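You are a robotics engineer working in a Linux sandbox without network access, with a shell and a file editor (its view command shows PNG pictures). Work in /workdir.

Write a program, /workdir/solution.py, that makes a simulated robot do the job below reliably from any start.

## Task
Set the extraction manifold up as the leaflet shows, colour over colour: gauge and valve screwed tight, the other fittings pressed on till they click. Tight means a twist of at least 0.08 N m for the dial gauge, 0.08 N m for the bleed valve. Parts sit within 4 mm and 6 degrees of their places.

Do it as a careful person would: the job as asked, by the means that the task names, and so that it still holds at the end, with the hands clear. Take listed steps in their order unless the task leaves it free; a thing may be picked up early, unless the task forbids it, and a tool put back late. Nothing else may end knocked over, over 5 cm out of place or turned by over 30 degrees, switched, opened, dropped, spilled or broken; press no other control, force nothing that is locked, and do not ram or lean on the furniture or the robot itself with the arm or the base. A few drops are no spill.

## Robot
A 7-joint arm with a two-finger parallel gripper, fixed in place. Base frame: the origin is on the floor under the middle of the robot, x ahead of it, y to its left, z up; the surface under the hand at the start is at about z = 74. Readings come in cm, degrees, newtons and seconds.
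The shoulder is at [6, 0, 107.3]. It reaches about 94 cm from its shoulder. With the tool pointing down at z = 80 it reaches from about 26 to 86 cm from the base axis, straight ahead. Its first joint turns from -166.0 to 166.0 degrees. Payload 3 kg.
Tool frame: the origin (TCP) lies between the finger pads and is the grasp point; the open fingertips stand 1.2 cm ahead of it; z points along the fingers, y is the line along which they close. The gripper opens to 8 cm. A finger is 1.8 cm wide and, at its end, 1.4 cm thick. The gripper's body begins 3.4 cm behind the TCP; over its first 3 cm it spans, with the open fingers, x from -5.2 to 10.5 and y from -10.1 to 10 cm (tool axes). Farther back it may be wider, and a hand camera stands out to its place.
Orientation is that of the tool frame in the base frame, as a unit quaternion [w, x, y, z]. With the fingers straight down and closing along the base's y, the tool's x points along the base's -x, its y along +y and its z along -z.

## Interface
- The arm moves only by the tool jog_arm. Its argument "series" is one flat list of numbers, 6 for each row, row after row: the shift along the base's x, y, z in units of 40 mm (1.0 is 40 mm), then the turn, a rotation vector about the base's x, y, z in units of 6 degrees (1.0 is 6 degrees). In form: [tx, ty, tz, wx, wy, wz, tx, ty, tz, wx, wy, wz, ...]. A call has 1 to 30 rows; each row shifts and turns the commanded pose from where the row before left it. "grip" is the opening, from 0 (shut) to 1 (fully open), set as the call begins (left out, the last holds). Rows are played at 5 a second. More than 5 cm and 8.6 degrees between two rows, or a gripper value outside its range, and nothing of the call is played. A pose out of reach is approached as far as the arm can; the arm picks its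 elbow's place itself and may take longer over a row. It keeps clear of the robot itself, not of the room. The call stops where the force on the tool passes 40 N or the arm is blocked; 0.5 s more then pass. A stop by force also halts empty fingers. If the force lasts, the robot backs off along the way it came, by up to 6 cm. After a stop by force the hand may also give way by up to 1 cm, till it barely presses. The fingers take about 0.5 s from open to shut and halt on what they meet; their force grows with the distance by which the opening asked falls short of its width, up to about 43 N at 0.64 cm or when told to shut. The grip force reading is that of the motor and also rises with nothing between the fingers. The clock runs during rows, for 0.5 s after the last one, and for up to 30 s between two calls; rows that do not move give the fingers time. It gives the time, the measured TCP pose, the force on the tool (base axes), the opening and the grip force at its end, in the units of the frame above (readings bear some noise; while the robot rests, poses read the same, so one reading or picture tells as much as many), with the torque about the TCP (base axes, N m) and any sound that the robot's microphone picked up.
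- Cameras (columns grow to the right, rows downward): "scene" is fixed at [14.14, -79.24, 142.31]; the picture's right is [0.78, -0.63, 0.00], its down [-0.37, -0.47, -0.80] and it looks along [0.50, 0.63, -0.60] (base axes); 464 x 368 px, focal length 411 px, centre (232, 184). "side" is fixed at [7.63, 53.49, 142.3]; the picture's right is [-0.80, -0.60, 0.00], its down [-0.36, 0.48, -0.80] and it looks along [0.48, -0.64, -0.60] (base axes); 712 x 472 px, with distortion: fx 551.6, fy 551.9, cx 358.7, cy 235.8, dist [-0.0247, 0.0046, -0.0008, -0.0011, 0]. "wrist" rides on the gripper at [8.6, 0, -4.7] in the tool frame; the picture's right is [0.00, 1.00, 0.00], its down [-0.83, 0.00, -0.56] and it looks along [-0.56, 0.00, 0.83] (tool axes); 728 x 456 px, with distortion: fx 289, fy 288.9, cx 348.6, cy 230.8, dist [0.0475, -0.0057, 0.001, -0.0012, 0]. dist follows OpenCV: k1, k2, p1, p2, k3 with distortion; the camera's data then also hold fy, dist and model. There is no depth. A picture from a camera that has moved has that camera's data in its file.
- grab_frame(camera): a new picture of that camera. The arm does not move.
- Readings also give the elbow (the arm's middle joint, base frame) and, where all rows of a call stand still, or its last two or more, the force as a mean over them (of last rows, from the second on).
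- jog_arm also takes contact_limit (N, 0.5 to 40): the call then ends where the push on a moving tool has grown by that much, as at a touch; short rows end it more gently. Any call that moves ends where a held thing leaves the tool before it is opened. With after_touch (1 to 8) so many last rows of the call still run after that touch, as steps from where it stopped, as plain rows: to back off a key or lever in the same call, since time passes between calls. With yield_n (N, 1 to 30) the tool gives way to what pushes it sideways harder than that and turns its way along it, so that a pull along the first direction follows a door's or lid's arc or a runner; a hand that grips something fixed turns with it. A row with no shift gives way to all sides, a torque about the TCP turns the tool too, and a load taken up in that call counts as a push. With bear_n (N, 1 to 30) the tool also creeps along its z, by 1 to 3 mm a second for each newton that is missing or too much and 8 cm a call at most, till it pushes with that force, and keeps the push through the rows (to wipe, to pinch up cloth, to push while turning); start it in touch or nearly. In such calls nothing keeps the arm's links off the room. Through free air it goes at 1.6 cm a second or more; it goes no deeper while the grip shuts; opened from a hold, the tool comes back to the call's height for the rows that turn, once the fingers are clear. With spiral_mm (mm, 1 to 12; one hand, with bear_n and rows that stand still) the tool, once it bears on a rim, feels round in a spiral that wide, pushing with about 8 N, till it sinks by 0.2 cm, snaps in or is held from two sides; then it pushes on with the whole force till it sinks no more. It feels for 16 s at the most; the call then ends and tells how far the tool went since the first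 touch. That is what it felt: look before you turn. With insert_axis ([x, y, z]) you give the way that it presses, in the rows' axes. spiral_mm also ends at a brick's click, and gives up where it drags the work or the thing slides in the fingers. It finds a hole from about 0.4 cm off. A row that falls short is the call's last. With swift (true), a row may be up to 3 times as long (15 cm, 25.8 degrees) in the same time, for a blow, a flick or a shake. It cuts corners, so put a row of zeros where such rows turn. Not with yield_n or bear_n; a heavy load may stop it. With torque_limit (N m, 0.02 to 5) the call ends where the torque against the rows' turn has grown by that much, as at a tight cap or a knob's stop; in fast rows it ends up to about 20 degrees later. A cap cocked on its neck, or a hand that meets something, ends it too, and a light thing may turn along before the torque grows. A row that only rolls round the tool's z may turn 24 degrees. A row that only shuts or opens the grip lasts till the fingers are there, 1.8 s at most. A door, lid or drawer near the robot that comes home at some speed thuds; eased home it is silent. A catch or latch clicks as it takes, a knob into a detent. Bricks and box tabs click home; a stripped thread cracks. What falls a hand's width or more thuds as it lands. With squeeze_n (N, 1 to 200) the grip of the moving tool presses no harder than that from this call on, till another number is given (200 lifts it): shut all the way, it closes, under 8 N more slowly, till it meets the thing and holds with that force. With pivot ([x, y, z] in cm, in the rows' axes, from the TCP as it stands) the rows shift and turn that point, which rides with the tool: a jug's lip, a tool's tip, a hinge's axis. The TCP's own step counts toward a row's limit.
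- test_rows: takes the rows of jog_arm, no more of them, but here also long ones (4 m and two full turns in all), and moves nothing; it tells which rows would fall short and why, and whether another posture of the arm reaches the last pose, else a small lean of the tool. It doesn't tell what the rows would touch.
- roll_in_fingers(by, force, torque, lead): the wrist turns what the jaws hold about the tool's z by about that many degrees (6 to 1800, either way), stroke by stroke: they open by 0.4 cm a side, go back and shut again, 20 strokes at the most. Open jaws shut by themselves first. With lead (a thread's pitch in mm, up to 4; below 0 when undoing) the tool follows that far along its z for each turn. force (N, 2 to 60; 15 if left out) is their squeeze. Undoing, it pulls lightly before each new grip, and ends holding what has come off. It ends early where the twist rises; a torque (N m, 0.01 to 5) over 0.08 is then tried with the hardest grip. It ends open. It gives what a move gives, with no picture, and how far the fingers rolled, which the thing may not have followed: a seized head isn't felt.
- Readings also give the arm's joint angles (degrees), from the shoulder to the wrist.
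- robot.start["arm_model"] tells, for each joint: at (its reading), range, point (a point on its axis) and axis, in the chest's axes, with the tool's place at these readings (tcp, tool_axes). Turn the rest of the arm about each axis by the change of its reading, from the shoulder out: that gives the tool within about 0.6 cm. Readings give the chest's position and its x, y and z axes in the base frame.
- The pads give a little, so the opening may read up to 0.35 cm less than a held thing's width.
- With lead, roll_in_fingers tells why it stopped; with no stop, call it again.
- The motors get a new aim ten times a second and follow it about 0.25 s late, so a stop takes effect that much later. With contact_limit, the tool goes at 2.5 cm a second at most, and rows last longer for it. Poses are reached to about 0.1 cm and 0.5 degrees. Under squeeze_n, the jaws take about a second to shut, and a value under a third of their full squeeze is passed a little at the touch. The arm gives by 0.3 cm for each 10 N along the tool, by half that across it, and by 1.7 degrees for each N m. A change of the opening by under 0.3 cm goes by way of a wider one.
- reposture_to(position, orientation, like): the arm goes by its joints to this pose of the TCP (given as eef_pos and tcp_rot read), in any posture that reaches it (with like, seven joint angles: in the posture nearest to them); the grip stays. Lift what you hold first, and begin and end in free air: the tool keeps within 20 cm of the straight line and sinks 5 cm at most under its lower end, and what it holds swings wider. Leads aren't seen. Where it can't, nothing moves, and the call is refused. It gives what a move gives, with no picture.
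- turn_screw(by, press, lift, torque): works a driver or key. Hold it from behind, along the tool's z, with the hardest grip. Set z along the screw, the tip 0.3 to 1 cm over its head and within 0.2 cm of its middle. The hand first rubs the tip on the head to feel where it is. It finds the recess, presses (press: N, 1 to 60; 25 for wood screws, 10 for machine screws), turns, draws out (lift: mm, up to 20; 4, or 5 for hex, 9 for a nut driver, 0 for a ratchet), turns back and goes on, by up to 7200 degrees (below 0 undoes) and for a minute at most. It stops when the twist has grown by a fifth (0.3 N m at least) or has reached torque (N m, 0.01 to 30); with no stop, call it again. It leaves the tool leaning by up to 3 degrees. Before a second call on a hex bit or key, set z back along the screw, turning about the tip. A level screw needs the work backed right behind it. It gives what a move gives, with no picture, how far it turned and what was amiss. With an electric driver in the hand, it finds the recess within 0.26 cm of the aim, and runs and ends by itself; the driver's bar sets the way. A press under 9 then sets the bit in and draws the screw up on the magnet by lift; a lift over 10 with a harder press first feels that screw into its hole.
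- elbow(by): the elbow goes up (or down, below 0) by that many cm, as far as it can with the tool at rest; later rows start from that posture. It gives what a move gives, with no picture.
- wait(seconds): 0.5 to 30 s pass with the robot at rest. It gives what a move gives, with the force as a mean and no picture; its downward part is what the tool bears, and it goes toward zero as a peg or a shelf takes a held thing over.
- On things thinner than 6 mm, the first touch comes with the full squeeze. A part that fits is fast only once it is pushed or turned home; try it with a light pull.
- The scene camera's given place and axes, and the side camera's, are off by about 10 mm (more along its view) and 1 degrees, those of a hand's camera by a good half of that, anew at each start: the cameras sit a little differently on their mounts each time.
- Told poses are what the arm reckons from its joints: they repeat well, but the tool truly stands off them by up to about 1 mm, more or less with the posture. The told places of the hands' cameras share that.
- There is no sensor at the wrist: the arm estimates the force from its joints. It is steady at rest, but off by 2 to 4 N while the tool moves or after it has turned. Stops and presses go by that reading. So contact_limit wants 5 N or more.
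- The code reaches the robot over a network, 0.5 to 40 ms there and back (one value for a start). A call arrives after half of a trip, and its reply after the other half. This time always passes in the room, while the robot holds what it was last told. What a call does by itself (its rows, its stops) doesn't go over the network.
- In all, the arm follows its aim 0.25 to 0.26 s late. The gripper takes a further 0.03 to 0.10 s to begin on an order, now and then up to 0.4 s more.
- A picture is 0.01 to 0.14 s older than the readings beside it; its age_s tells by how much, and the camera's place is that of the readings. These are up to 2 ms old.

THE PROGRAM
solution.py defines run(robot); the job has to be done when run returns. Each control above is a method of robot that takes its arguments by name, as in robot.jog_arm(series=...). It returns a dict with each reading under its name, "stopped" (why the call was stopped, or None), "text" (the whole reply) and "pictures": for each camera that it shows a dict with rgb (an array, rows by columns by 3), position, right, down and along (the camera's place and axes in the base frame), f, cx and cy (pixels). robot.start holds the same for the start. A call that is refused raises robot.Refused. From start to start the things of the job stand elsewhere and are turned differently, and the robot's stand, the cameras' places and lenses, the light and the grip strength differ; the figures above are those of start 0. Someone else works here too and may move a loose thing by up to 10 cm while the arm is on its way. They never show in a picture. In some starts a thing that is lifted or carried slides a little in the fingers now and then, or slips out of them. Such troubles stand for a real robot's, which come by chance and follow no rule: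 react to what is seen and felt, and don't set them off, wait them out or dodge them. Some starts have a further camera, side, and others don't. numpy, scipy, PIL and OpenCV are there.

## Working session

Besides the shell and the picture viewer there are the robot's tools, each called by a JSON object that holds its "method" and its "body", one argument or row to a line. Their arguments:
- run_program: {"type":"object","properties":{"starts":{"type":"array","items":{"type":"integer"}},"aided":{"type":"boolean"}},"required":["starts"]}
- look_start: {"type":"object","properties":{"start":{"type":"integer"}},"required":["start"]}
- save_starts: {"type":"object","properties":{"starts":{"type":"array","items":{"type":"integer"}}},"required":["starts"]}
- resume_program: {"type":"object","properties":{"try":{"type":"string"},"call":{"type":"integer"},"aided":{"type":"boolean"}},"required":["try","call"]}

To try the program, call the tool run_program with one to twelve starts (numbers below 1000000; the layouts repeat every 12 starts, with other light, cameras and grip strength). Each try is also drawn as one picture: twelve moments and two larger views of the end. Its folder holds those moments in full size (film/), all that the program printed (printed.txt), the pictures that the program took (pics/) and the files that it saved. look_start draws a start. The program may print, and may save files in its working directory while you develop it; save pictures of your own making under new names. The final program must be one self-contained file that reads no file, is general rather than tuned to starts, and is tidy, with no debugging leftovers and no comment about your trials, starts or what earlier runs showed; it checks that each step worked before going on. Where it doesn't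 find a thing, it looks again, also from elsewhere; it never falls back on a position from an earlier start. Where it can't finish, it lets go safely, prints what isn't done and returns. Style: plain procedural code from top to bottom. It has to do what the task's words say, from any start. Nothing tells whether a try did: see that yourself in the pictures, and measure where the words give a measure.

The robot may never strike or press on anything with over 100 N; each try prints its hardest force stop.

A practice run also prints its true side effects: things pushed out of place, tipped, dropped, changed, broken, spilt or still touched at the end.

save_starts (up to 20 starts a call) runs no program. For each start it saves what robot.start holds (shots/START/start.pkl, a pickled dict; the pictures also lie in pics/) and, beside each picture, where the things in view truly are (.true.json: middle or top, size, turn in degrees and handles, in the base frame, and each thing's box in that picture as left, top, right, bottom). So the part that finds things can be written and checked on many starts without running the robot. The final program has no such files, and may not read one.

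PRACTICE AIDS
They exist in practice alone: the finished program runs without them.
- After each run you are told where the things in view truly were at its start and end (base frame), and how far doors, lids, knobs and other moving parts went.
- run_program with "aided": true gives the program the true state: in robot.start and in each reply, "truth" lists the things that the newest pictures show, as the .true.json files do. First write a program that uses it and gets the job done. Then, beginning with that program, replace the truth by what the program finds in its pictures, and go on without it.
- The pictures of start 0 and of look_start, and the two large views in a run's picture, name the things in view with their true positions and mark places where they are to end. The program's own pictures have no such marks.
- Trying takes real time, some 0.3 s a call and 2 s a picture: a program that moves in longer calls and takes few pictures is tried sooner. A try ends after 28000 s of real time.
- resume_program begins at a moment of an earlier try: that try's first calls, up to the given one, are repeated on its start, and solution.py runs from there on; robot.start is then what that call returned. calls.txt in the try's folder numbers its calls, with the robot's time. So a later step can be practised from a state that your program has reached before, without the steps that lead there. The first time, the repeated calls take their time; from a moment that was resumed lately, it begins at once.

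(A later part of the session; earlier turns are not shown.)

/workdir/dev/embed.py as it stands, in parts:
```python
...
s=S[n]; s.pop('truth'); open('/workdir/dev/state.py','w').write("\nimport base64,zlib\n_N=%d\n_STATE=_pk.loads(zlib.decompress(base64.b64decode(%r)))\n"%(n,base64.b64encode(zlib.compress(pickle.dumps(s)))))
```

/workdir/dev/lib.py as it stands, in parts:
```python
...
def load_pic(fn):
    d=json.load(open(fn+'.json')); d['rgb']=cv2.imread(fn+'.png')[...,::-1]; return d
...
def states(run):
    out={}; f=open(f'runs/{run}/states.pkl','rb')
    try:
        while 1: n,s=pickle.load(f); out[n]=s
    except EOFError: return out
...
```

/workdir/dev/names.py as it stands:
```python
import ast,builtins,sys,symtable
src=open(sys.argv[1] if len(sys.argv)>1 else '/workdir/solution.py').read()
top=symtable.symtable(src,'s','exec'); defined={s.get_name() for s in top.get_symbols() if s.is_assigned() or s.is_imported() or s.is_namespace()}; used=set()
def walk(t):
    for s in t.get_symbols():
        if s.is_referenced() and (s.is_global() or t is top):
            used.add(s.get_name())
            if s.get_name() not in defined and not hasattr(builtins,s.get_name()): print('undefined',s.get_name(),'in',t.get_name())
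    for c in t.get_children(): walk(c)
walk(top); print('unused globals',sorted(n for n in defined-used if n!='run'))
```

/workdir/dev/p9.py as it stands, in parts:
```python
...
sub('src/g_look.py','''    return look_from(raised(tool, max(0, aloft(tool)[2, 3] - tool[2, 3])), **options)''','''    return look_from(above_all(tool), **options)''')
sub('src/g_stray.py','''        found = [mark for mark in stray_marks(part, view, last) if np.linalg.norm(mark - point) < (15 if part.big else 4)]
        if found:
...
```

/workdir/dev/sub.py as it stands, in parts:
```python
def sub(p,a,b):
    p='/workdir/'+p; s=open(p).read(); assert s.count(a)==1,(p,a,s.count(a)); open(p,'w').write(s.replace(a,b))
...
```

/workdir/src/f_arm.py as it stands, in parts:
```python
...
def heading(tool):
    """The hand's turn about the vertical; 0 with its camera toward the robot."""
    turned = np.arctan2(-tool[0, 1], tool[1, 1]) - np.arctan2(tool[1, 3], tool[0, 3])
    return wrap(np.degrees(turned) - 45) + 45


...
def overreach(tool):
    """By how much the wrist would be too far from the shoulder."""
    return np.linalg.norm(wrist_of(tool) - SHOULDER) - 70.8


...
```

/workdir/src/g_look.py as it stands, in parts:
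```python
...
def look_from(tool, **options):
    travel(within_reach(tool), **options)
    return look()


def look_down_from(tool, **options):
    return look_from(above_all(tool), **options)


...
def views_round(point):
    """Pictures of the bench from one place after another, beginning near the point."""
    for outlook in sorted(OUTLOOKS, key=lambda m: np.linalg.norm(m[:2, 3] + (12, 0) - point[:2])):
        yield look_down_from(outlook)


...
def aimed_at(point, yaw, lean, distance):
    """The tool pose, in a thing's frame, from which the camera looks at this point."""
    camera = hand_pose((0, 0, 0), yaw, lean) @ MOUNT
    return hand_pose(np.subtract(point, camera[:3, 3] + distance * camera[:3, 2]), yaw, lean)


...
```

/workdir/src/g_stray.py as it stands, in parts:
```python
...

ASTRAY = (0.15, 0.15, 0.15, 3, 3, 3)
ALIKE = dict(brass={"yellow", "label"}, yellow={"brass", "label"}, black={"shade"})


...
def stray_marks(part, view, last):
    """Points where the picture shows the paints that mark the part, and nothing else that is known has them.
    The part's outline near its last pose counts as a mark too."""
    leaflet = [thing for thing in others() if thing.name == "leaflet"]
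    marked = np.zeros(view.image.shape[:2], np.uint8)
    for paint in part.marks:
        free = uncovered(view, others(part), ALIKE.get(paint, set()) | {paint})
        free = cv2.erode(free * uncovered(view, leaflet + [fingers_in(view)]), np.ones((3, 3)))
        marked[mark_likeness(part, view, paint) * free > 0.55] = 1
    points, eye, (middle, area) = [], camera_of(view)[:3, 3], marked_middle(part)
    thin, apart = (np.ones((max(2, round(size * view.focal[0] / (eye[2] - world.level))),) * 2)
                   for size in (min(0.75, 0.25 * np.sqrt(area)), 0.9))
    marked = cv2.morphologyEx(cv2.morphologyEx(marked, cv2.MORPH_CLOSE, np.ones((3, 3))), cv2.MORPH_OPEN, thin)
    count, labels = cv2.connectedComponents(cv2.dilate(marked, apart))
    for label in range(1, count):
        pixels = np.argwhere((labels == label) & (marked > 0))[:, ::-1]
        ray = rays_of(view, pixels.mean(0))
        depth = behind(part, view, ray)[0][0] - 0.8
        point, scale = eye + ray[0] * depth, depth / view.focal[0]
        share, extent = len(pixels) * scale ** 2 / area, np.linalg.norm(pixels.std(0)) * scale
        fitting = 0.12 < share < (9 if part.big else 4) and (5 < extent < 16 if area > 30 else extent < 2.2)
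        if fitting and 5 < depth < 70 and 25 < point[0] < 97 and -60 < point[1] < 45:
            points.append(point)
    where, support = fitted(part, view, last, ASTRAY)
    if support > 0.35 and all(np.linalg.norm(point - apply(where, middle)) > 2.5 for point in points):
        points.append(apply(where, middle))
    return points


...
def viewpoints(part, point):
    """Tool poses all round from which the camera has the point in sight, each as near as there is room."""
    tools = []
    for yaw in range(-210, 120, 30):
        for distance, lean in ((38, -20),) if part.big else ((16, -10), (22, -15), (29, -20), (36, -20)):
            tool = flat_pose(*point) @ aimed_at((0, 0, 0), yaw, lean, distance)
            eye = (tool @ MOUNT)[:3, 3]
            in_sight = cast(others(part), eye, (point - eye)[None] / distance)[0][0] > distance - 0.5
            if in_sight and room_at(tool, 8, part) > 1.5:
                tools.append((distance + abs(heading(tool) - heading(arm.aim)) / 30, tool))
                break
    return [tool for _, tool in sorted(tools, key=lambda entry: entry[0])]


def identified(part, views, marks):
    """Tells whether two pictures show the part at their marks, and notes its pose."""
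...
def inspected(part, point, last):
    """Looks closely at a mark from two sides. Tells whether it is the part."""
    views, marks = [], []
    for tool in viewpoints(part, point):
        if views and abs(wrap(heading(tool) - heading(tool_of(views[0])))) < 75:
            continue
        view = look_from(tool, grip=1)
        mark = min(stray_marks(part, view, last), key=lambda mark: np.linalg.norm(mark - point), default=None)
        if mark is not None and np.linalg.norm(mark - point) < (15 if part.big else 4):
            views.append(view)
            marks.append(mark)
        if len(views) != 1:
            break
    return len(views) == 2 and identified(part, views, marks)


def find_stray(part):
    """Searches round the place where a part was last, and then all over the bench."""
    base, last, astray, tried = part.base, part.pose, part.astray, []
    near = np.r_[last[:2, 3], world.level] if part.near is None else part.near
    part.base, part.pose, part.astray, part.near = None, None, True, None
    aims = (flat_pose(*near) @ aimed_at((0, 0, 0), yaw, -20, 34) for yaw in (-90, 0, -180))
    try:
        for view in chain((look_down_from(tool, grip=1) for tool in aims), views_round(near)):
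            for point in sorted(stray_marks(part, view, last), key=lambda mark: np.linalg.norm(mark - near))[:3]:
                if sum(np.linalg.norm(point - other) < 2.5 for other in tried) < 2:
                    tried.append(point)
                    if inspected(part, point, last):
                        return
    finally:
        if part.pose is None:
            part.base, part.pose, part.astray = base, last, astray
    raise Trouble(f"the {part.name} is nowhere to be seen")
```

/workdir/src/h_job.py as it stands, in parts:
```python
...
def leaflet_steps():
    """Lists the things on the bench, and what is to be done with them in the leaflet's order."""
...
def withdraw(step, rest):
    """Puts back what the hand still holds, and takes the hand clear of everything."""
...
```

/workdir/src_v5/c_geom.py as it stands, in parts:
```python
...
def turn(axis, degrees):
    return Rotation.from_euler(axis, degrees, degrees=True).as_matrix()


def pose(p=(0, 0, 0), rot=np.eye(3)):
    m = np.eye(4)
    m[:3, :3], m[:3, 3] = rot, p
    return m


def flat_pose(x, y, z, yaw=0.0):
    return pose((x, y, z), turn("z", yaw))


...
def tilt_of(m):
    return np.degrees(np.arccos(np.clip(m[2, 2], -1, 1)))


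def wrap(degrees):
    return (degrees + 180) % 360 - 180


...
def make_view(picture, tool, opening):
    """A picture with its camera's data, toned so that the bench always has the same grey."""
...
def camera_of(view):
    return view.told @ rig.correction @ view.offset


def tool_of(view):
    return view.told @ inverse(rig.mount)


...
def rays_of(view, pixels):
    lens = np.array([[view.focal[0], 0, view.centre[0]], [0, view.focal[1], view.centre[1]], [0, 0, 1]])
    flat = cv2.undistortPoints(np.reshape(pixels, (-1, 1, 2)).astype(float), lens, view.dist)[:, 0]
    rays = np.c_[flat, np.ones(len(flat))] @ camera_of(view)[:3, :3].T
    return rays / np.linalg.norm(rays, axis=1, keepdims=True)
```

```bash
cd /workdir && sed -n 330,600p src/h_job.py; cat dev/inject.py; cat dev/log.py
```

```text
    target = seat @ inverse(arm.hold)
    if not close(arm.aim, raised(target, step.depth + 0.4), 0.06, 0.5):
        travel(raised(target, step.depth + 0.4))
    move(raised(target, -beyond), pace=0.4 if step.depth > 2 else 0.2, contact_limit=force)
    return arm.held.pose[2, 3] - seat[2, 3]


def feel_in(step, seat, force, beyond):
    """Lowers the part into the opening. Where it meets the rim, it tries beside that point, chiefly in the
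    direction in which a part can slide between the fingers."""
    axes = 0.25 * turn("z", yaw_of(seat @ inverse(arm.hold)))
    inside = 0.53 if step.way is screw else min(step.depth - 0.22, 0.75 + max(0, -beyond))
    shifts = [(0, 0), (1, 0), (-1, 0), (0, 0.8), (0, -0.8), (2, 0), (-2, 0), *np.multiply(CORNERS, (1, 0.8))]
    seats, heights = [pose(axes @ (x, y, 0)) @ seat for x, y in shifts], []
    for guess in seats:
        heights.append(sink(step, guess, force, beyond))
        if heights[-1] < inside or "snap" in arm.told:
            return
    lowest = int(np.argmin(heights))
    if heights[lowest] > min(inside + 0.25, max(heights) - 0.15):
        raise Trouble(f"the {step.part.name} does not go into its place")
    sink(step, seats[lowest], force, beyond)


def let_go(step, base):
    part, arm.held = arm.held, None
    part.base = base
    set_fingers(arm.width + step.play[1])
    move(raised(arm.aim, HOVER), pace=1.5)


def lower(step, seat):
    """If an end of the rack meets the rim, the rack swivels in the fingers with little force.
    So a picture has to show that it is inside before it goes all the way down."""
    hold, height = arm.hold, sink(step, seat, 10, 0.7 - step.depth)
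    check_hold(step, look())
    if height > step.depth - 0.45 or abs(difference(hold, arm.hold)[4]) > 1.8:
        raise Trouble("the rack has met the rim of the tank")
    move(raised(seat, -0.25) @ inverse(hold), pace=0.4, contact_limit=15)
    if arm.held.pose[2, 3] - seat[2, 3] > 0.75:
        raise Trouble("the rack does not go down into the tank")
    let_go(step, step.holder)


def tipped(seat, corner, outward, height, tilts):
    """The tool pose that holds the part tipped down toward its front right corner."""
    tilt = pose(corner, turn("y", tilts[0]) @ turn("x", tilts[1])) @ pose(np.negative(corner))
    return seat @ pose((outward[0], -outward[1], height)) @ tilt @ inverse(arm.hold)


def hook_over(step, seat):
    """The gasket's lip has only 1 mm to spare round the tank, so it is hooked over one corner first,
    drawn up against the two walls there, and then laid flat."""
    corner = (10.6, -5.35, 0)
    travel(tipped(seat, corner, (0.4, 0.4), 1.2, (1.5, 3)))
    for outward, height, tilts in ((0.4, 0.15, (1.5, 3)), (-0.25, 0.15, (1.5, 3)), (-0.25, 0.25, (0, 0))):
        move(tipped(seat, corner, (outward, outward), height, tilts), pace=0.2, contact_limit=12)
    middle = arm.held.pose @ pose((0.12, -0.12, 0)) @ inverse(arm.hold)
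    move(middle, raised(middle, -0.4), pace=0.1, contact_limit=8)
    if arm.held.pose[2, 3] - seat[2, 3] > 0.4:
        raise Trouble("the gasket does not go over the rim")
    let_go(step, step.holder)


def hook_in(step, seat):
    """The lid's legs have as little to spare inside the tank. One leg goes in and is drawn to the end wall,
    then the second; both are drawn to the front wall, and then the other two clear the back."""
    corner = (8.9, -3.65, 0)
    travel(tipped(seat, corner, (-0.35, -0.35), 3.2, (3.5, 9)))
    for outward, tilts in (((-0.35, -0.35), (3.5, 9)), ((0.17, -0.35), (3.5, 9)), ((0.17, -0.35), (0, 9)),
                           ((0.05, 0.25), (0, 9)), ((0.05, 0.3), (0, 0))):
        move(tipped(seat, corner, outward, 1.7, tilts), pace=0.2, contact_limit=14)
    move(tipped(seat, corner, (0, 0.1), 1.0, (0, 0)), pace=0.2, contact_limit=14)
    move(tipped(seat, corner, (0, 0.1), -0.25, (0, 0)), pace=0.3, contact_limit=15)
    if arm.held.pose[2, 3] - seat[2, 3] > 0.4:
        raise Trouble("the lid does not go into the tank")
    let_go(step, step.holder)


def drop_in(step, seat):
    feel_in(step, seat, 13, -shortfall(step, inverse(arm.hold)))
    let_go(step, step.holder)


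def press(step, seat):
    feel_in(step, seat, 14, 0.5)
    if "snap" not in arm.told:
        move(raised(arm.pose, -1.0), pace=0.15, contact_limit=25)
    if "snap" not in arm.told:
        raise Trouble(f"the {step.part.name} did not click")
    move(raised(arm.pose, 0.03))
    let_go(step, step.holder)


def screw(step, seat):
    feel_in(step, seat, 8, 0.0)
    part, arm.held = arm.held, None
    part.base, part.pose = step.holder, seat
    for _ in range(4):
        if "rose to the torque" not in arm.told and arm.opening > 1:
            note(arm.robot.roll_in_fingers(by=1800, force=15, torque=0.12, lead=1.0))
    arm.aim = arm.pose
    move(raised(arm.aim, HOVER), pace=1.5)
    if "rose to the torque" not in arm.told:
        step.stuck = in_place(step, seat)
        raise Trouble(f"the {part.name} does not get tight")


# ---------------------------------------------------------------- taking a part anew

def set_in(step, seat):
    """Stands the part loosely in its place, from where it can be taken with a better grasp."""
    feel_in(step, seat, 7, -0.38 if step.lever else 0)
    let_go(step, None)
    step.part.pose, step.part.astray = raised(seat_of(step) if step.ends else seat, 0.2), True


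def set_down(step, tool, base=None):
    travel(raised(tool, 3))
    move(tool, pace=0.4, contact_limit=8)
    let_go(step, base)


def free_spot(step):
    """The tool pose that lays a small part on the freest spot of the bench, as flat as the hand allows and with
    its top away from the robot."""
    spots = block((44, 64), (-40, 24), (world.level + 2,) * 2, 4)
    spot = max(spots, key=lambda p: min(17, gap(p[None], others(step.part))) - np.hypot(p[0] - 50, p[1] + 8) / 30)
    choices = []
    for yaw in range(0, 360, 30):
        for lean in range(-45, 46, 5):
            tool = pose(spot, turn("z", yaw) @ turn("y", -lean) @ DOWN)
            where = tool @ arm.hold
            ends = [apply(where, (x, y, z))[2] - radius * np.sin(np.radians(tilt_of(where)))
                    for _, x, y, z0, z1, radius, *_ in step.part.solids for z in (z0, z1)]
            touch = world.level - min(ends)
            hand = np.r_[apply(tool, HAND)[:, 2] - 0.85, apply(tool, finger_points(arm.width))[:, 2] - 0.1]
            lift = max(touch, world.level - hand.min())
            cost = abs(tilt_of(where) - 90) / 15 + lift - touch + abs(np.arctan2(where[1, 2], where[0, 2])) / 2
            choices.append((cost, raised(tool, lift)))
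    tools = (tool for _, tool in sorted(choices, key=lambda choice: choice[0]))
    tool = next((tool for tool in tools if room_at(tool, arm.width + step.play[1], step.part) > 0), None)
    if tool is None:
        raise Trouble(f"there is no room to lay the {step.part.name} down")
    return tool


def lay_down(step):
    set_down(step, step.home @ inverse(arm.hold) if step.big else free_spot(step))
    find_stray(step.part)


# ---------------------------------------------------------------- the whole job

def in_place(step, seat):
    """Tells whether a picture shows the part in its seat."""
    part = step.part
    part.pose, part.astray = seat, False
    from_afar = step.big or slanted(inverse(arm.hold))
    view = look_from(raised(seat_of(step) @ hand_pose(step.point), 10)) if from_afar else look()
    slack = (0.3, 0.3, 0.3, 2, 2, 2) if step.big else (0.05, 0.05, 0.4, 1, 1, 3)
    shown = seen(part, view, slack, BORNE_OUT if step.big else FAINT)
    return (shown or step.way is drop_in and colour_share(part, view, seat) > 0.6) and close(seat, part.pose, 0.45, 5)


def sight_seat(step):
    """Looks at a big part's seat while the hand is still empty."""
    for _ in range(4):
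        above = flat_pose(*step.holder.pose[:2, 3], world.level, yaw_of(step.holder.pose)) @ hand_pose((0, -5, 25), 90)
        if stays(landmark_of(step), look_down_from(above, grip=1)):
            return
    raise Trouble(f"the {step.holder.name} does not stay in one place")


def attempt(step):
    """Takes the part to its place, or to where it can be grasped better. Tells whether the step is done."""
    if arm.held is None:
        if step.part.near is not None:
            find_stray(step.part)
        if step.big and np.linalg.norm(step.part.pose[:2, 3] - step.holder.pose[:2, 3]) > 18:
            sight_seat(step)
        grasp, seat, where = hover_over(step), seat_of(step), step.part.pose
        if step.big and close(seat, where, 0.25, 1.2):
            return True
        if step.way is drop_in and close(spun(seat, yaw_of(inverse(seat) @ where)), where, 0.4, 5):
            return True
        pick(step, grasp)
    grasp = inverse(arm.hold)
    if not arm.firm or slant(grasp) > 78 or slant(grasp) > 60 and best_spin(step, grasp, arm.width)[1] < 0:
        lay_down(step)
        return False
    seat = bring(step)
    if step.lever:  # it cannot be turned any more once it has clicked
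        check_hold(step, look_from(raised(seat, step.depth + 0.4) @ inverse(arm.hold)))
    if askew(step, inverse(arm.hold)):
        set_in(step, seat)
        return False
    step.way(step, seat)
    if not in_place(step, seat):
        raise Trouble(f"the {step.part.name} is not seen in its place")
    return True


def mount(step):
    part, failures, step.home = step.part, 0, step.part.pose
    for _ in range(12):
        arm.told, done = "", False
        try:
            done = attempt(step)
        except Trouble as trouble:
            print(f"Trouble: {trouble}.")
            failures = failures + 1 if arm.held else 0
            if failures >= (2 if step.big else 3):  # it may not sit in the fingers as it seems to
                failures, arm.firm = 0, False
        if not done and ("snap" in arm.told or "rose to the torque" in arm.told):  # pulling would lift the lid
            if arm.held:
                let_go(step, step.holder)
            part.pose, done = seat_of(step), True
        if done:
            part.base, part.astray = step.holder, False
            return
        if step.stuck:
            break
        if part.base is step.holder:
            part.base, part.astray = None, True
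    raise Trouble(f"the {part.name} could not be put in its place")


def withdraw(step, rest):
    """Puts back what the hand still holds, and takes the hand clear of everything."""
    try:
        if arm.held:
            set_down(step, arm.source[1] @ inverse(arm.hold), arm.source[0])
        travel(above_all(rest))
    except (Trouble, arm.robot.Refused) as trouble:
        print(f"The hand may not be clear: {trouble}.")


def run(robot):
    arm.robot = robot
    note(robot.start)
    rest = arm.aim = arm.pose
    steps, done = leaflet_steps(), 0
    try:
        survey(world.things[0])
        for step in steps:
            mount(step)
            done += 1
    except (Trouble, robot.Refused) as trouble:
        print(f"Stopped: {trouble}. Not done: {', '.join(step.part.name for step in steps[done:])}.")
    withdraw(steps[min(done, len(steps) - 1)], rest)


# ---- development: deliberate drops in the middle of a move, and going on after a failed step
import random as _random
_DROP=Record(rng=None,at=None,count={},plan=lambda name,k,rng: rng.uniform(0.7,6) if k==0 and rng.random()<(0.4 if 'tube' in name else 0.25) else None)
_pick=pick
def pick(step,grasp):
    name=step.part.name
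    if _DROP.rng is None: _DROP.rng=_random.Random(int(world.things[0].pose[0,3]*100000))
    k=_DROP.count.get(name,0); _DROP.count[name]=k+1
    _DROP.delay=_DROP.plan(name,k,_DROP.rng); _DROP.at=None
    return _pick(step,grasp)
class _Dropper:
    def __init__(s,r): s.r=r; s.start=r.start; s.Refused=r.Refused
    def __getattr__(s,k): return getattr(s.r,k)
    def jog_arm(s,series,**kw):
        if arm.held and getattr(_DROP,'delay',None) is not None and 'snap' not in arm.told:
            if _DROP.at is None: _DROP.at=_S.t+_DROP.delay
            n=len(series)//6; k=int(max(0,(_DROP.at-_S.t)*5))
            if k<n:
                L(' * DROP',arm.held.name,round(_DROP.delay,1)); _DROP.delay=None
                if k: s.r.jog_arm(series=series[:6*k],**kw)
                s.r.jog_arm(series=(series[6*k:]+[0.0]*18)[:18],grip=min(1,(arm.opening+1.0)/8))
                r=dict(s.r.jog_arm(series=REST[0]*4,grip=0,squeeze_n=200)); r['stopped']='the held thing left the tool'
                return r
        return s.r.jog_arm(series=series,**kw)
def run(robot):
    t0=_time.process_time(); _run(_Dropper(_Proxy(robot))); L('end cpu',_time.process_time()-t0)
_attempt=attempt
def attempt(step):
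    try: return _attempt(step)
    except Trouble as e:
        step.fails=getattr(step,'fails',0)+(3 if 'nowhere' in str(e) else 1)
        if step.fails>6: step.stuck=True
        raise
_mount=mount
_SKIPPED=[]
def mount(step):
    if 'cartridge' in step.part.name and step.part.name.split()[0]+' stopcock' in _SKIPPED: return
    try: _mount(step)
    except Trouble as e:
        if step.big: raise
        print('SKIP',step.part.name); L(' * SKIP',step.part.name); _SKIPPED.append(step.part.name)
        withdraw(step)
        if arm.held: arm.held=None; set_fingers(8)
        step.part.base=step.part.pose=None; world.things=[t for t in world.things if t is not step.part]


# ---- development logging
import time as _time, re as _re
np.set_printoptions(precision=2,suppress=True,linewidth=220)
_LOG=open('log.txt','w'); _S=Record(n=0,t=0,truth={},last={},w=8,held=None)
def L(*a): print(f'[{_S.n}|{_S.t:.0f}]',*a,file=_LOG,flush=True)
_NAMES={'manifold tank':'tank','collection rack':'rack','tank gasket':'gasket','manifold lid':'lid','dial gauge':'gauge','bleed valve':'valve','hose nipple':'nipple','port stopper':'stopper'}
class _Proxy:
    Refused=Exception
    def __init__(s,r): s.r=r; s.start=r.start; s.Refused=r.Refused
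    def __getattr__(s,k):
        f=getattr(s.r,k)
        def g(**kw):
            r=f(**kw); _S.n+=1; _S.t=r.get('time',_S.t)
            tx=r.get('text','')
            heard=_re.findall(r'heard[^\n]*',tx)
            if r.get('stopped') or heard or k=='roll_in_fingers' or 'spiral_mm' in kw: L('  ',k,r.get('stopped'),heard,'F',r.get('contact_force'),'w',r.get('grip_width'),_re.findall(r'fingers rolled[^\n]*',tx))
            if arm.held and abs(r.get('grip_width',arm.width)-_S.w)>0.06 and _S.held is arm.held: L(' * width',_S.w,'->',r.get('grip_width'))
            _S.w=r.get('grip_width',_S.w); _S.held=arm.held
            if 'truth' in r and k=='grab_frame':
                _S.truth={}
                for t in r['truth']:
                    n=_NAMES.get(t['name'],t['name'].replace(' banded','')); _S.truth.setdefault(n,[]).append(t)
                    if n!='stopper':
                        o=_S.last.get(n)
                        if o and not (arm.held and arm.held.name==n) and np.linalg.norm(np.subtract(o['centre'],t['centre']))>0.6: L('   TRUTH',n,o['centre'],o['yaw'],'->',t['centre'],t['yaw'],t['tilt'])
                        _S.last[n]=t
            return r
        return g
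def _err(thing,where):
    ts=_S.truth.get(thing.name if 'stopper' not in thing.name else 'stopper')
    if not ts: return ''
    t=min(ts,key=lambda t:np.linalg.norm(np.subtract(t['centre'],where[:3,3])))
    c=apply(where,(0,-0.6 if 'stopcock' in thing.name else 0,t['size'][2]/2))
    return f"err {(c-t['centre'])@where[:3,:3]} yaw {wrap(yaw_of(where)-t['yaw']):.1f} tilt {tilt_of(where):.1f}/{t['tilt']}"
_fitted=fitted
def fitted(thing,view,where,*a,**k):
    p,s=_fitted(thing,view,where,*a,**k)
    if not(thing.name in ('tray','stand') and s>0.6 and np.linalg.norm(difference(where,p)[:3])<0.3): L(f'   {sys._getframe(2).f_code.co_name[:10]} fit {thing.name} {s:.2f} d',difference(where,p),_err(thing,p))
    return p,s
import sys
def _true(name):
    ts=_S.truth.get(name if 'stopper' not in name else 'stopper',[])
    return [(t['centre'],t['yaw'],t['tilt']) for t in ts]
def _ax(m): return f"tilt {tilt_of(m):.0f} bear {np.degrees(np.arctan2(m[1,2],m[0,2])):.0f}"
def _wrap(name):
    f=globals()[name]
    def g(*a,**k):
        what=getattr(getattr(a[0],'part',a[0]),'name','') if a else ''
        if name in ('mount','search_bench','calibrated'): L(name,what)
        if name in ('find_stray','lay_down','set_in'): L(' *',name,what)
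        if name=='check_hold': h0=arm.hold
        t0=_time.process_time()
        try: r=f(*a,**k)
        except Trouble as e:
            if not hasattr(e,'told'): L(' !',name,what,e); e.told=1
            raise
        if name=='pick':
            gr=a[1]; L(' *' if slanted(gr.pose) or not gr.firm else '  ','picked w',arm.width,'' if gr.firm else 'loose','heading',round(heading(arm.aim)),'slant',round(slant(gr.pose)),'lean',round(180-tilt_of(arm.aim)),'room',round(room_at(arm.source[1]@gr.pose,gr.width+a[0].play[0],a[0].part),2),np.round(best_spin(a[0],gr.pose,gr.width),2))
        if name=='sink': L('  sink',round(r,2),'lateral',difference(a[1],arm.held.pose)[:2])
        if name in('hook_in','hook_over'): L('  hooked',difference(a[1],a[0].part.pose))
        if name=='calibrated': L('  ',r,difference(np.eye(4),rig.correction),world.level,difference(MOUNT,rig.mount))
        if name=='inspected' and not r: L(' * inspected',a[1].round(0),r)
        if name=='likeliest': L(' * likeliest',apply(r[0],(0,0,a[0].solids[:,4].max()/2)).round(1),_ax(r[0]),'sup',round(r[1],2),'true',min(_true(what),key=lambda t:np.linalg.norm(t[0]-a[2][0]),default=''),'cpu',round(_time.process_time()-t0,1))
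        if name=='check_hold' and arm.held and not close(h0,arm.hold,0.1,1.5): L(' * hold' if not a[0].big or not close(h0,arm.hold,0.4,4) else '   hold',difference(h0,arm.hold).round(1),_err(arm.held,arm.held.pose))
        if name=='in_place': L('   in_place' if r else ' * not in_place',_err(a[0].part,a[1]))
        return r
    globals()[name]=g
for _n in ('mount','attempt','hover_over','pick','bring','sink','search_bench','calibrated','in_place','hook_in','hook_over','find_stray','lay_down','set_in','inspected','likeliest','check_hold'): _wrap(_n)
_run=run
def run(robot):
    t0=_time.process_time(); _run(_Proxy(robot)); L('end cpu',_time.process_time()-t0)
import pickle as _pk
_STATES=open('states.pkl','wb')
_look=look
def look():
    v=_look()
    _pk.dump((_S.n,dict(things={t.name:(t.pose,t.slot,t.base.name if t.base else None) for t in world.things},astray=[t.name for t in world.things if t.astray],held=arm.held.name if arm.held else None,hold=arm.hold,corr=rig.correction,mount=rig.mount,gain=rig.gain,opening=arm.opening,level=world.level,truth=_S.truth)),_STATES); _STATES.flush()
    return v
```

```bash
cd /workdir && dev/mk.sh && cat src/c_geom.py && cat dev/lib.py && cat dev/t61.py && ls runs | tail -20
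```

```text
# ---------------------------------------------------------------- poses and cameras

DOWN = np.diag([-1.0, 1.0, -1.0])


def turn(axis, degrees):
    return Rotation.from_euler(axis, degrees, degrees=True).as_matrix()


def pose(p=(0, 0, 0), rot=np.eye(3)):
    m = np.eye(4)
    m[:3, :3], m[:3, 3] = rot, p
    return m


def flat_pose(x, y, z, yaw=0.0):
    return pose((x, y, z), turn("z", yaw))


def raised(m, height):
    return pose((0, 0, height)) @ m


def spun(m, degrees):
    return m @ flat_pose(0, 0, 0, degrees)


def step_pose(six):
    return pose(six[:3], Rotation.from_rotvec(six[3:], degrees=True).as_matrix())


def difference(a, b):
    """Shift and turn that lead from pose a to pose b, in a's axes."""
    m = inverse(a) @ b
    return np.r_[m[:3, 3], Rotation.from_matrix(m[:3, :3]).as_rotvec(degrees=True)]


def close(a, b, distance, angle):
    change = difference(a, b)
    return np.linalg.norm(change[:3]) < distance and np.linalg.norm(change[3:]) < angle


def inverse(m):
    return pose(-m[:3, :3].T @ m[:3, 3], m[:3, :3].T)


def apply(m, points):
    return np.asarray(points, float) @ m[:3, :3].T + m[:3, 3]


def yaw_of(m):
    return np.degrees(np.arctan2(m[1, 0], m[0, 0]))


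def tilt_of(m):
    return np.degrees(np.arccos(np.clip(m[2, 2], -1, 1)))


def wrap(degrees):
    return (degrees + 180) % 360 - 180


def project(view, points):
    """Pixels of points that are given in the camera's axes."""
    depth = np.maximum(points[..., 2], 0.5)
    x, y = np.clip(points[..., 0] / depth, -1.8, 1.8), np.clip(points[..., 1] / depth, -1.8, 1.8)
    k1, k2, p1, p2, k3 = view.dist
    r2 = x * x + y * y
    scale = 1 + r2 * (k1 + r2 * (k2 + r2 * k3))
    u = x * scale + 2 * p1 * x * y + p2 * (r2 + 2 * x * x)
    v = y * scale + 2 * p2 * x * y + p1 * (r2 + 2 * y * y)
    return np.stack([u * view.focal[0] + view.centre[0], v * view.focal[1] + view.centre[1]], -1)


def sample(image, pixels):
    pixels = pixels.astype(np.float32)
    return cv2.remap(image, pixels[..., 0], pixels[..., 1], cv2.INTER_LINEAR, borderMode=cv2.BORDER_CONSTANT)


# mount: the wrist camera's place in the tool's frame, as the robot tells it; correction: what that is off by.
MOUNT = pose((8.58, 0.02, -4.68), turn("y", -34.25) @ turn("z", 90))
rig = Record(mount=MOUNT, correction=np.eye(4), gain=None)


def make_view(picture, tool, opening):
    """A picture with its camera's data, toned so that the bench always has the same grey."""
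    axes = Rotation.from_matrix(np.c_[picture["right"], picture["down"], picture["along"]]).as_matrix()
    image = cv2.GaussianBlur(picture["rgb"].astype(np.float32), (0, 0), 0.7)
    if rig.gain is None:
        rig.gain = (RGB[0] / np.median(image[:len(image) * 2 // 3], (0, 1))).astype(np.float32)
    told = pose(picture["position"], axes)
    return Record(image=image * rig.gain, told=told, mount=inverse(tool) @ told, offset=np.eye(4), opening=opening,
                  focal=(picture["f"], picture.get("fy", picture["f"])), centre=(picture["cx"], picture["cy"]),
                  dist=np.array(picture.get("dist", np.zeros(5)), float))


def camera_of(view):
    return view.told @ rig.correction @ view.offset


def tool_of(view):
    return view.told @ inverse(rig.mount)


def pixels_of(view, points):
    return project(view, apply(inverse(camera_of(view)), points))


def rays_of(view, pixels):
    lens = np.array([[view.focal[0], 0, view.centre[0]], [0, view.focal[1], view.centre[1]], [0, 0, 1]])
    flat = cv2.undistortPoints(np.reshape(pixels, (-1, 1, 2)).astype(float), lens, view.dist)[:, 0]
    rays = np.c_[flat, np.ones(len(flat))] @ camera_of(view)[:3, :3].T
    return rays / np.linalg.norm(rays, axis=1, keepdims=True)


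import glob, pickle, json, sys
_src=''.join(open(f).read() for f in sorted(glob.glob('/workdir/src/*.py')))
exec(compile(_src,'solution','exec'),globals())
np.set_printoptions(precision=3,suppress=True,linewidth=220)
def overlay(view,groups,k=2,crop=True,pad=15):
    im=np.clip(view.image[...,::-1]*1.15,0,255).astype(np.uint8)
    im=cv2.resize(im,None,fx=k,fy=k,interpolation=cv2.INTER_CUBIC); allp=[]
    for e in groups:
        if e.view is not view: continue
        px=project(view,apply(inverse(camera_of(view))@e.thing.pose,e.points)); err=edge_errors(e)[0]; allp.append(px)
        for p,r,t in zip(px,err,e.trust):
            c=(255,0,255) if t==0 else (0,255,0) if abs(r)<0.6 else (0,255,255) if abs(r)<1.2 else (0,0,255)
            cv2.circle(im,tuple(np.round(((p+.5)*k-.5)*16).astype(int)),16,c,-1,cv2.LINE_AA,4)
    if crop and allp:
        a=np.vstack(allp); x0,y0=np.maximum((a.min(0)-pad)*k,0).astype(int); x1,y1=((a.max(0)+pad)*k).astype(int); im=im[y0:y1,x0:x1]
    return np.ascontiguousarray(im[::-1,::-1])
def sheet(ims,fn,width=1500,labels=None):
    rows=[[]]; w=0
    for i,im in enumerate(ims):
        im=np.ascontiguousarray(im[:,:width])
        if labels: cv2.putText(im,str(labels[i]),(4,16),0,0.5,(0,255,255),1)
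        if w+im.shape[1]>width: rows.append([]); w=0
        rows[-1].append(im); w+=im.shape[1]
    out=[]
    for r in rows:
        h=max(i.shape[0] for i in r); c=np.zeros((h,width,3),np.uint8); x=0
        for i in r: c[:i.shape[0],x:x+i.shape[1]]=i; x+=i.shape[1]
        out.append(c)
    cv2.imwrite(fn,np.vstack(out))
def refine_dims(groups,name_filter=None):
    """least-squares change of each solid's dims, for each model"""
    acc={}
    for e in groups:
        err,by,_=edge_errors(e); g=by[:,:3]; key=e.thing.name.split(':')[0]
        for i in np.unique(e.owners):
            m=e.owners==i; s=e.thing.solids[i]; P=e.points[m]; G=g[m]
            a=(P[:,0]-s[1])/s[5]; b=(P[:,1]-s[2])/s[6]; t=(P[:,2]-s[3])/(s[4]-s[3])
            if s[0]==1: J=np.c_[G[:,0],G[:,1],G[:,2]*(1-t),G[:,2]*t,(G[:,0]*a+G[:,1]*b)/2,0*a]
            else: J=np.c_[G[:,0],G[:,1],G[:,2]*(1-t),G[:,2]*t,G[:,0]*a/2,G[:,1]*b/2]
            acc.setdefault((key,i),[s,[],[],[]]); A=acc[(key,i)]; A[1].append(J); A[2].append(err[m]); A[3].append(e.trust[m])
    for (key,i),(s,J,r,t) in acc.items():
        if name_filter and key not in name_filter: continue
        J=np.vstack(J); r=np.concatenate(r); t=np.concatenate(t); x=np.zeros(6)
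        for it in range(10):
            w=t/(1+((r+J@x)/0.7)**2)**2; x=-np.linalg.solve(J.T@(J*w[:,None])+np.eye(6)*10,J.T@(w*r))
        cur=np.r_[s[1:5],2*s[5],2*s[6]]
        print(f'{key:10s}{i:3d} {PAINTS[int(s[7])]:7s} n={len(r):4d} ok={(t>0).mean():.2f}',(cur+x).round(2),' d',x.round(2),' rms',np.sqrt((w*(r+J@x)**2).sum()/(w.sum()+1e-9)).round(2))
def load_pic(fn):
    d=json.load(open(fn+'.json')); d['rgb']=cv2.imread(fn+'.png')[...,::-1]; return d
STEPS={}
def states(run):
    out={}; f=open(f'runs/{run}/states.pkl','rb')
    try:
        while 1: n,s=pickle.load(f); out[n]=s
    except EOFError: return out
def restore(run,n,S=None):
    S=S or states(run); s=S[n]; fn=sorted(glob.glob(f'runs/{run}/pics/*_wrist.png'),key=lambda f:int(f.split('/')[-1].split('_')[0]))[1+list(S).index(n)][:-4]; world.things=[]; steps=leaflet_steps(); STEPS.update({s.part.name:s for s in steps}); T={t.name:t for t in world.things}
    for k,(p,sl,b) in s['things'].items(): T[k].pose,T[k].slot,T[k].base=p,sl,T.get(b)
    for k in s.get('astray',()): T[k].astray=True
    arm.held=T.get(s['held']); arm.hold=s['hold']; rig.correction=s['corr']; rig.gain=s['gain']; world.level=s['level']
    rig.mount=s.get('mount',MOUNT)
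    return make_view(load_pic(fn),np.eye(4),s['opening']),T,s['truth']
def show_fit(thing,view,slack=None,k=3,where=None,**kw):
    trial=make_thing(thing.name,solids_of(thing),thing.pose if where is None else where,thing.slack if slack is None else slack)
    g=fit([trial],[view],others(thing,*contents(thing)),**kw)
    print(thing.name,round(support_of(g[0]),2) if g else None,difference(thing.pose,trial.pose))
    return overlay(view,g,k)
import sys; sys.path.insert(0,'dev')
from lib import *
def twists(p,v,w,roll,body):
    if body:
        p.solids=p.solids.copy(); p.solids[1,8]=1
    sl=slack_about(pose((0,0.42,-2.2)),(0.06,0.1,0.3,roll,1,20))
    g=lever_pose(p,v,ALL_ROUND[:7],(0,0.4,0.8,1.2))
    fits=[fitted(p,v,x,sl) for x in (w,g)]
    t,s=fits[int(fits[1][1]>fits[0][1]+0.1)]
    d=difference(w,t); return d[5],d[3],s
VAR=[(0.05,0),(3,0),(3,1)]
rig.correction=np.eye(4); rig.mount=MOUNT; world.things=[]
def ev(h,v,w):
    out=[]
    for roll,body in VAR:
        p=make_thing(h,stopcock(h.split()[0]),w); p.marks=[h.split()[0]]; p.base=None
        out+=twists(p,v,w,roll,body)
    return np.array(out)
A=[]
for run,n,h,v,hold,off,rel in pickle.load(open('dev/cocks2.pkl','rb')):
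    g=inverse(hold)
    yaw=[y for y in (0,90,180,-90) if abs(wrap(yaw_of(tool_of(v)@inverse(hand_pose((0,0,0),y,0)))-yaw_of(tool_of(v))-(rel-off)))<20][0]
    w=tool_of(v)@inverse(hand_pose((g[0,3] if yaw%180 else 0,-0.42 if yaw%180 else g[1,3],g[2,3]),yaw,slant(g)))
    r=ev(h,v,w)
    if abs(off)>2 or abs(r[::3]).max()>4: print(run,n,yaw,'true',round(off),r.round(1))
    else: A.append(r)
print(len(A),np.mean(A,0).round(2),np.std(A,0).round(2)); A=[]
for s,n,h,v,_,w in pickle.load(open('dev/cocks.pkl','rb')):
    r=ev(h,v,w); A.append(r)
    if abs(r[::3]).max()>4: print(s,n,r.round(1))
print(len(A),np.mean(A,0).round(2),np.std(A,0).round(2)); A=[]
for run in sorted(glob.glob('runs/034_*')):
    run=run[5:]; S=states(run)
    for n,s in S.items():
        if s['held'] and s['held'].endswith('stopcock'):
            v,T,tr=restore(run,n,S); p=arm.held; g=inverse(arm.hold)
            out=[]
            for roll,body in VAR:
                keep=p.solids; out+=twists(p,v,p.pose,roll,body); p.solids=keep
            r=np.array(out); A.append(r)
            if abs(r[::3]).max()>3.5: print(run,n,s['held'],r.round(1), 'held twist',np.degrees(min(abs(g[:2,1]))).round(1))
print(len(A),np.mean(A,0).round(2),np.std(A,0).round(2))
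038_start66
039_start66
040_start66
041_start66
042_start1072
042_start1073
042_start1074
042_start1075
042_start1076
042_start1077
042_start1078
042_start1079
042_start1080
042_start1081
042_start1082
042_start1083
043_start1076
044_start1076
045_start1076
046_start1082
```

View /workdir/start0/pics/000_side.png

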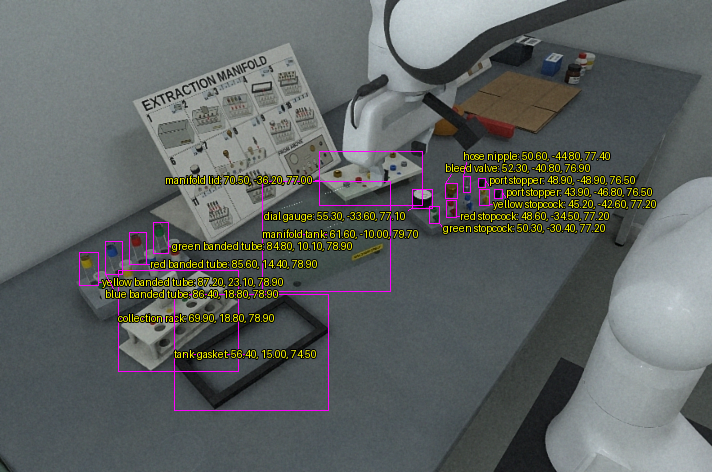

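```bash
cd /workdir && cp -r src src_v6 && cat > dev/p11.py <<'EOF'
import sys; sys.path.insert(0,'dev')
from sub import sub
sub('src/g_stray.py','''ASTRAY = (0.15, 0.15, 0.15, 3, 3, 3)
''','''ASTRAY = (0.15, 0.15, 0.15, 3, 3, 3)
OUTSKIRTS = [pose((40, -50, 106), turn("z", -50) @ DOWN), pose((44, 38, 106), turn("z", 40) @ DOWN)]
''')
sub('src/g_stray.py','''5 < depth < 70 and 25 < point[0] < 97 and -60 < point[1] < 45:''','''5 < depth < 70 and point[0] > 25 and np.hypot(*point[:2]) < 100:''')
sub('src/g_stray.py','''    """Tool poses all round from which the camera has the point in sight, each as near as there is room."""
    tools = []
    for yaw in range(-210, 120, 30):
        for distance, lean in ((38, -20),) if part.big else ((16, -10), (22, -15), (29, -20), (36, -20)):
''','''    """Tool poses all round from which the camera has the point in sight, each as near and as steep as there is
    room and reach."""
    tools, stances = [], ((38, -20),) if part.big else ((16, -10), (22, -15), (29, -20), (36, -20), (22, 12), (28, 20))
    for yaw in range(-210, 120, 30):
        for rank, (distance, lean) in enumerate(stances):
''')
sub('src/g_stray.py','''tools.append((distance + abs(''','''tools.append((6.5 * rank + abs(''')
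sub('src/g_stray.py','''def find_stray(part):
    """Searches round the place where a part was last, and then all over the bench."""
''','''def leads(part, last, near):
    """Marks that may be the part: round the place where it was last, then all over the work area, and only then
    at the ends of the bench, where things stand that are no part of the job."""
    def nearest_first(view):
        return sorted(stray_marks(part, view, last), key=lambda mark: np.linalg.norm(mark - near))

    aims = (flat_pose(*near) @ aimed_at((0, 0, 0), yaw, -20, 34) for yaw in (-90, 0, -180))
    for view in chain((look_down_from(tool, grip=1) for tool in aims), views_round(near)):
        yield from [mark for mark in nearest_first(view) if -60 < mark[1] < 45][:3]
    for outlook in sorted(OUTSKIRTS, key=lambda m: abs(m[1, 3] - near[1])):
        yield from nearest_first(look_down_from(outlook))[:4]


def find_stray(part):
''')
sub('src/g_stray.py','''    aims = (flat_pose(*near) @ aimed_at((0, 0, 0), yaw, -20, 34) for yaw in (-90, 0, -180))
    try:
        for view in chain((look_down_from(tool, grip=1) for tool in aims), views_round(near)):
            for point in sorted(stray_marks(part, view, last), key=lambda mark: np.linalg.norm(mark - near))[:3]:
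                if sum(np.linalg.norm(point - other) < 2.5 for other in tried) < 2:
                    tried.append(point)
                    if inspected(part, point, last):
                        return
''','''    try:
        for point in leads(part, last, near):
            if sum(np.linalg.norm(point - other) < 2.5 for other in tried) < 2:
                tried.append(point)
                if inspected(part, point, last):
                    return
''')
sub('dev/inject.py','withdraw(step)','withdraw(step,arm.aim)')
EOF
python3 dev/p11.py && python3 dev/names.py; awk 'length>120' src/*.py; cat > /tmp/t.py <<'EOF'
import sys; sys.path.insert(0,'dev')
from lib import *
d=load_pic('start0/pics/000_side'); rig.gain=np.ones(3,np.float32)
v=make_view(d,np.eye(4),8)
for px in ((350,471),(610,225),(700,75),(520,35),(0,285),(0,440),(470,130),(575,70)):
    r=rays_of(v,np.array(px,float))[0]; e=camera_of(v)[:3,3]; print(px,e+r*(74-e[2])/r[2])
world.things=[]; steps=leaflet_steps(); p=[s.part for s in steps if s.part.name=='valve'][0]; arm.aim=OUTSKIRTS[0]
for o in OUTSKIRTS: print(overreach(o),heading(o))
for pt in ((62,-66),(70,-55),(50,-70),(35,-72),(80,-30),(60,55),(75,40)):
    print(pt,[(round(heading(t)),round(180-tilt_of(t)),round(t[2,3])) for t in viewpoints(p,np.array([*pt,75.2]))])
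EOF
python3 /tmp/t.py; cat dev/resume.py dev/embed.py dev/x.py; ls runs | grep -E '^03[0-7]' | tr '\n' ' '
```

```text
unused globals []
(350, 471) [31.933 23.065 74.   ]
(610, 225) [ 21.565 -53.626  74.   ]
(700, 75) [  23.453 -160.535   74.   ]
(520, 35) [  90.104 -163.226   74.   ]
(0, 285) [105.729  33.32   74.   ]
(0, 440) [73.367 48.868 74.   ]
(470, 130) [ 66.361 -75.585  74.   ]
(575, 70) [  59.114 -138.609   74.   ]
-15.583897898950106 1.3401917459099195
-21.825559695729858 -0.8150838748815943
(62, -66) [(-14, 12, 88), (18, 12, 88), (-49, 20, 90), (53, 20, 90)]
(70, -55) [(9, 12, 88), (-24, 12, 88), (41, 12, 88), (-55, 12, 88)]
(50, -70) [(144, 10, 84), (174, 10, 84), (205, 10, 84), (-6, 12, 88), (26, 12, 88), (-38, 12, 88), (58, 12, 88), (-70, 12, 88)]
(35, -72) [(93, 10, 84), (-115, 10, 84), (123, 10, 84), (154, 10, 84), (184, 10, 84), (214, 10, 84), (4, 12, 88), (-28, 12, 88), (37, 12, 88), (-60, 12, 88), (68, 12, 88)]
(80, -30) [(110, 10, 84), (140, 10, 84), (170, 10, 84), (201, 10, 84), (-10, 12, 88), (22, 12, 88), (-42, 12, 88), (54, 12, 88), (-74, 12, 88)]
(60, 55) [(-72, 10, 84), (77, 10, 84), (-102, 10, 84), (107, 10, 84), (137, 10, 84), (198, 10, 84), (-14, 12, 88), (19, 12, 88), (-46, 12, 88), (51, 12, 88)]
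(75, 40) [(-117, 10, 84), (121, 10, 84), (152, 10, 84), (212, 10, 84), (2, 12, 88), (-30, 12, 88), (34, 12, 88), (-62, 12, 88), (66, 12, 88)]


def resume_state(robot):
    """restores the program's world as it was at look n of a run"""
    s=_STATE; n=_N; arm.robot=_Proxy(robot); steps=leaflet_steps(); T={t.name:t for t in world.things}
    for k,(p,sl,b) in s['things'].items(): T[k].pose,T[k].slot,T[k].base=p,sl,T.get(b)
    rig.correction=s['corr']; rig.mount=s.get('mount',MOUNT); rig.gain=s['gain']; world.level=s['level']; _S.n=n
    for k in s.get('astray',()): T[k].astray=True
    arm.held=T.get(s['held']); arm.hold=s['hold']
    note(arm.robot.wait(seconds=0.5)); arm.aim=arm.pose; arm.width=arm.opening
    return {st.part.name:st for st in steps},T
def tru(name):
    look(); t=_S.truth.get(name,[{}])[0]; return t.get('centre'),t.get('yaw'),t.get('tilt')
def rest_force():
    r=arm.robot.wait(seconds=0.5); return np.array(r['contact_force']),np.array(r['moment'])
import pickle,base64,zlib,sys
run,n=sys.argv[1],int(sys.argv[2])
f=open(f'/workdir/runs/{run}/states.pkl','rb'); S={}
try:
    while 1: k,s=pickle.load(f); S[k]=s
except EOFError: pass
s=S[n]; s.pop('truth'); open('/workdir/dev/state.py','w').write("\nimport base64,zlib\n_N=%d\n_STATE=_pk.loads(zlib.decompress(base64.b64decode(%r)))\n"%(n,base64.b64encode(zlib.compress(pickle.dumps(s)))))

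_look2=look
def look():
    v=_look2(); print(_S.n,difference(arm.pose,tool_of(v)).round(2)); return v
_sink=sink
def sink(*a):
    print(_sink(*a)); raise SystemError
def run(robot):
    try: _run(_Proxy(robot))
    except SystemError: pass
030_start45 031_start45 033_start13 033_start45 034_start48 034_start49 034_start50 034_start51 034_start52 034_start53 034_start54 034_start55 034_start56 034_start57 034_start58 034_start59 035_start60 035_start61 035_start62 035_start63 035_start64 035_start65 035_start66 035_start67 035_start68 035_start69 035_start70 035_start71 036_start63 036_start66 037_start66 
```

```bash
cd /workdir && cat > dev/p12.py <<'EOF'
import sys; sys.path.insert(0,'dev')
from sub import sub
sub('src/g_stray.py','''    views, marks = [], []
    for tool in viewpoints(part, point):
        if views and abs(wrap(heading(tool) - heading(tool_of(views[0])))) < 75:
            continue
        view = look_from(tool, grip=1)
        mark = min(stray_marks(part, view, last), key=lambda mark: np.linalg.norm(mark - point), default=None)
        if mark is not None and np.linalg.norm(mark - point) < (15 if part.big else 4):
            views.append(view)
            marks.append(mark)
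        if len(views) != 1:
            break
    return len(views) == 2 and identified(part, views, marks)
''','''    views, marks, tools = [], [], viewpoints(part, point)
    angles = [abs(wrap(heading(tool) - heading(tools[0]))) for tool in tools]
    aside = [tool for tool, angle in zip(tools, angles) if angle > max(50, min(75, max(angles) - 1))]
    for tool in tools[:1] + aside if aside else []:
        view = look_from(tool, grip=1)
        mark = min(stray_marks(part, view, last), key=lambda mark: np.linalg.norm(mark - point), default=None)
        if mark is not None and np.linalg.norm(mark - point) < (15 if part.big else 4):
            views.append(view)
            marks.append(mark)
        if len(views) != 1:
            break
    return len(views) == 2 and identified(part, views, marks)
''')
EOF
python3 dev/p12.py && python3 dev/names.py; ls runs/034_start53 | head; grep -n "mount" runs/034_start53/log.txt | head -12; grep -n "mount" runs/034_start48/log.txt | head -12; python3 - <<'EOF'
import sys; sys.path.insert(0,'dev')
from lib import *
for r in '034_start53','034_start48':
    S=states(r); print(r,[ (n,s['held']) for n,s in S.items() if 150<n<240])
EOF
```

```text
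unused globals []
calls.txt
film
film.png
log.txt
pics
printed.txt
solution.py
states.pkl
26:[22|37] mount rack
38:[45|75] mount red tube
49:[64|103] mount green tube
60:[83|129] mount blue tube
71:[102|157] mount yellow tube
85:[121|184] mount gasket
105:[160|259] mount lid
116:[188|302] mount gauge
132:[210|421] mount valve
146:[231|533] mount nipple
161:[251|562] mount left stopper
173:[271|594] mount right stopper
35:[22|45] mount rack
46:[45|82] mount red tube
57:[64|109] mount green tube
71:[84|137] mount blue tube
82:[103|164] mount yellow tube
93:[122|192] mount gasket
104:[146|228] mount lid
114:[174|271] mount gauge
128:[194|389] mount valve
142:[215|501] mount nipple
154:[236|532] mount left stopper
166:[256|564] mount right stopper
034_start53 [(151, 'gasket'), (160, None), (162, None), (164, None), (166, None), (171, 'lid'), (175, 'lid'), (188, None), (190, None), (192, None), (197, 'gauge'), (200, 'gauge'), (202, 'gauge'), (210, None), (213, None), (215, None), (220, 'valve'), (223, 'valve'), (225, 'valve'), (231, None), (233, None), (235, None)]
034_start48 [(152, None), (157, 'lid'), (161, 'lid'), (174, None), (176, None), (178, None), (183, 'gauge'), (186, 'gauge'), (188, 'gauge'), (194, None), (197, None), (199, None), (204, 'valve'), (207, 'valve'), (209, 'valve'), (215, None), (218, None), (220, None), (225, 'nipple'), (228, 'nipple'), (230, 'nipple'), (236, None), (238, None)]
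```

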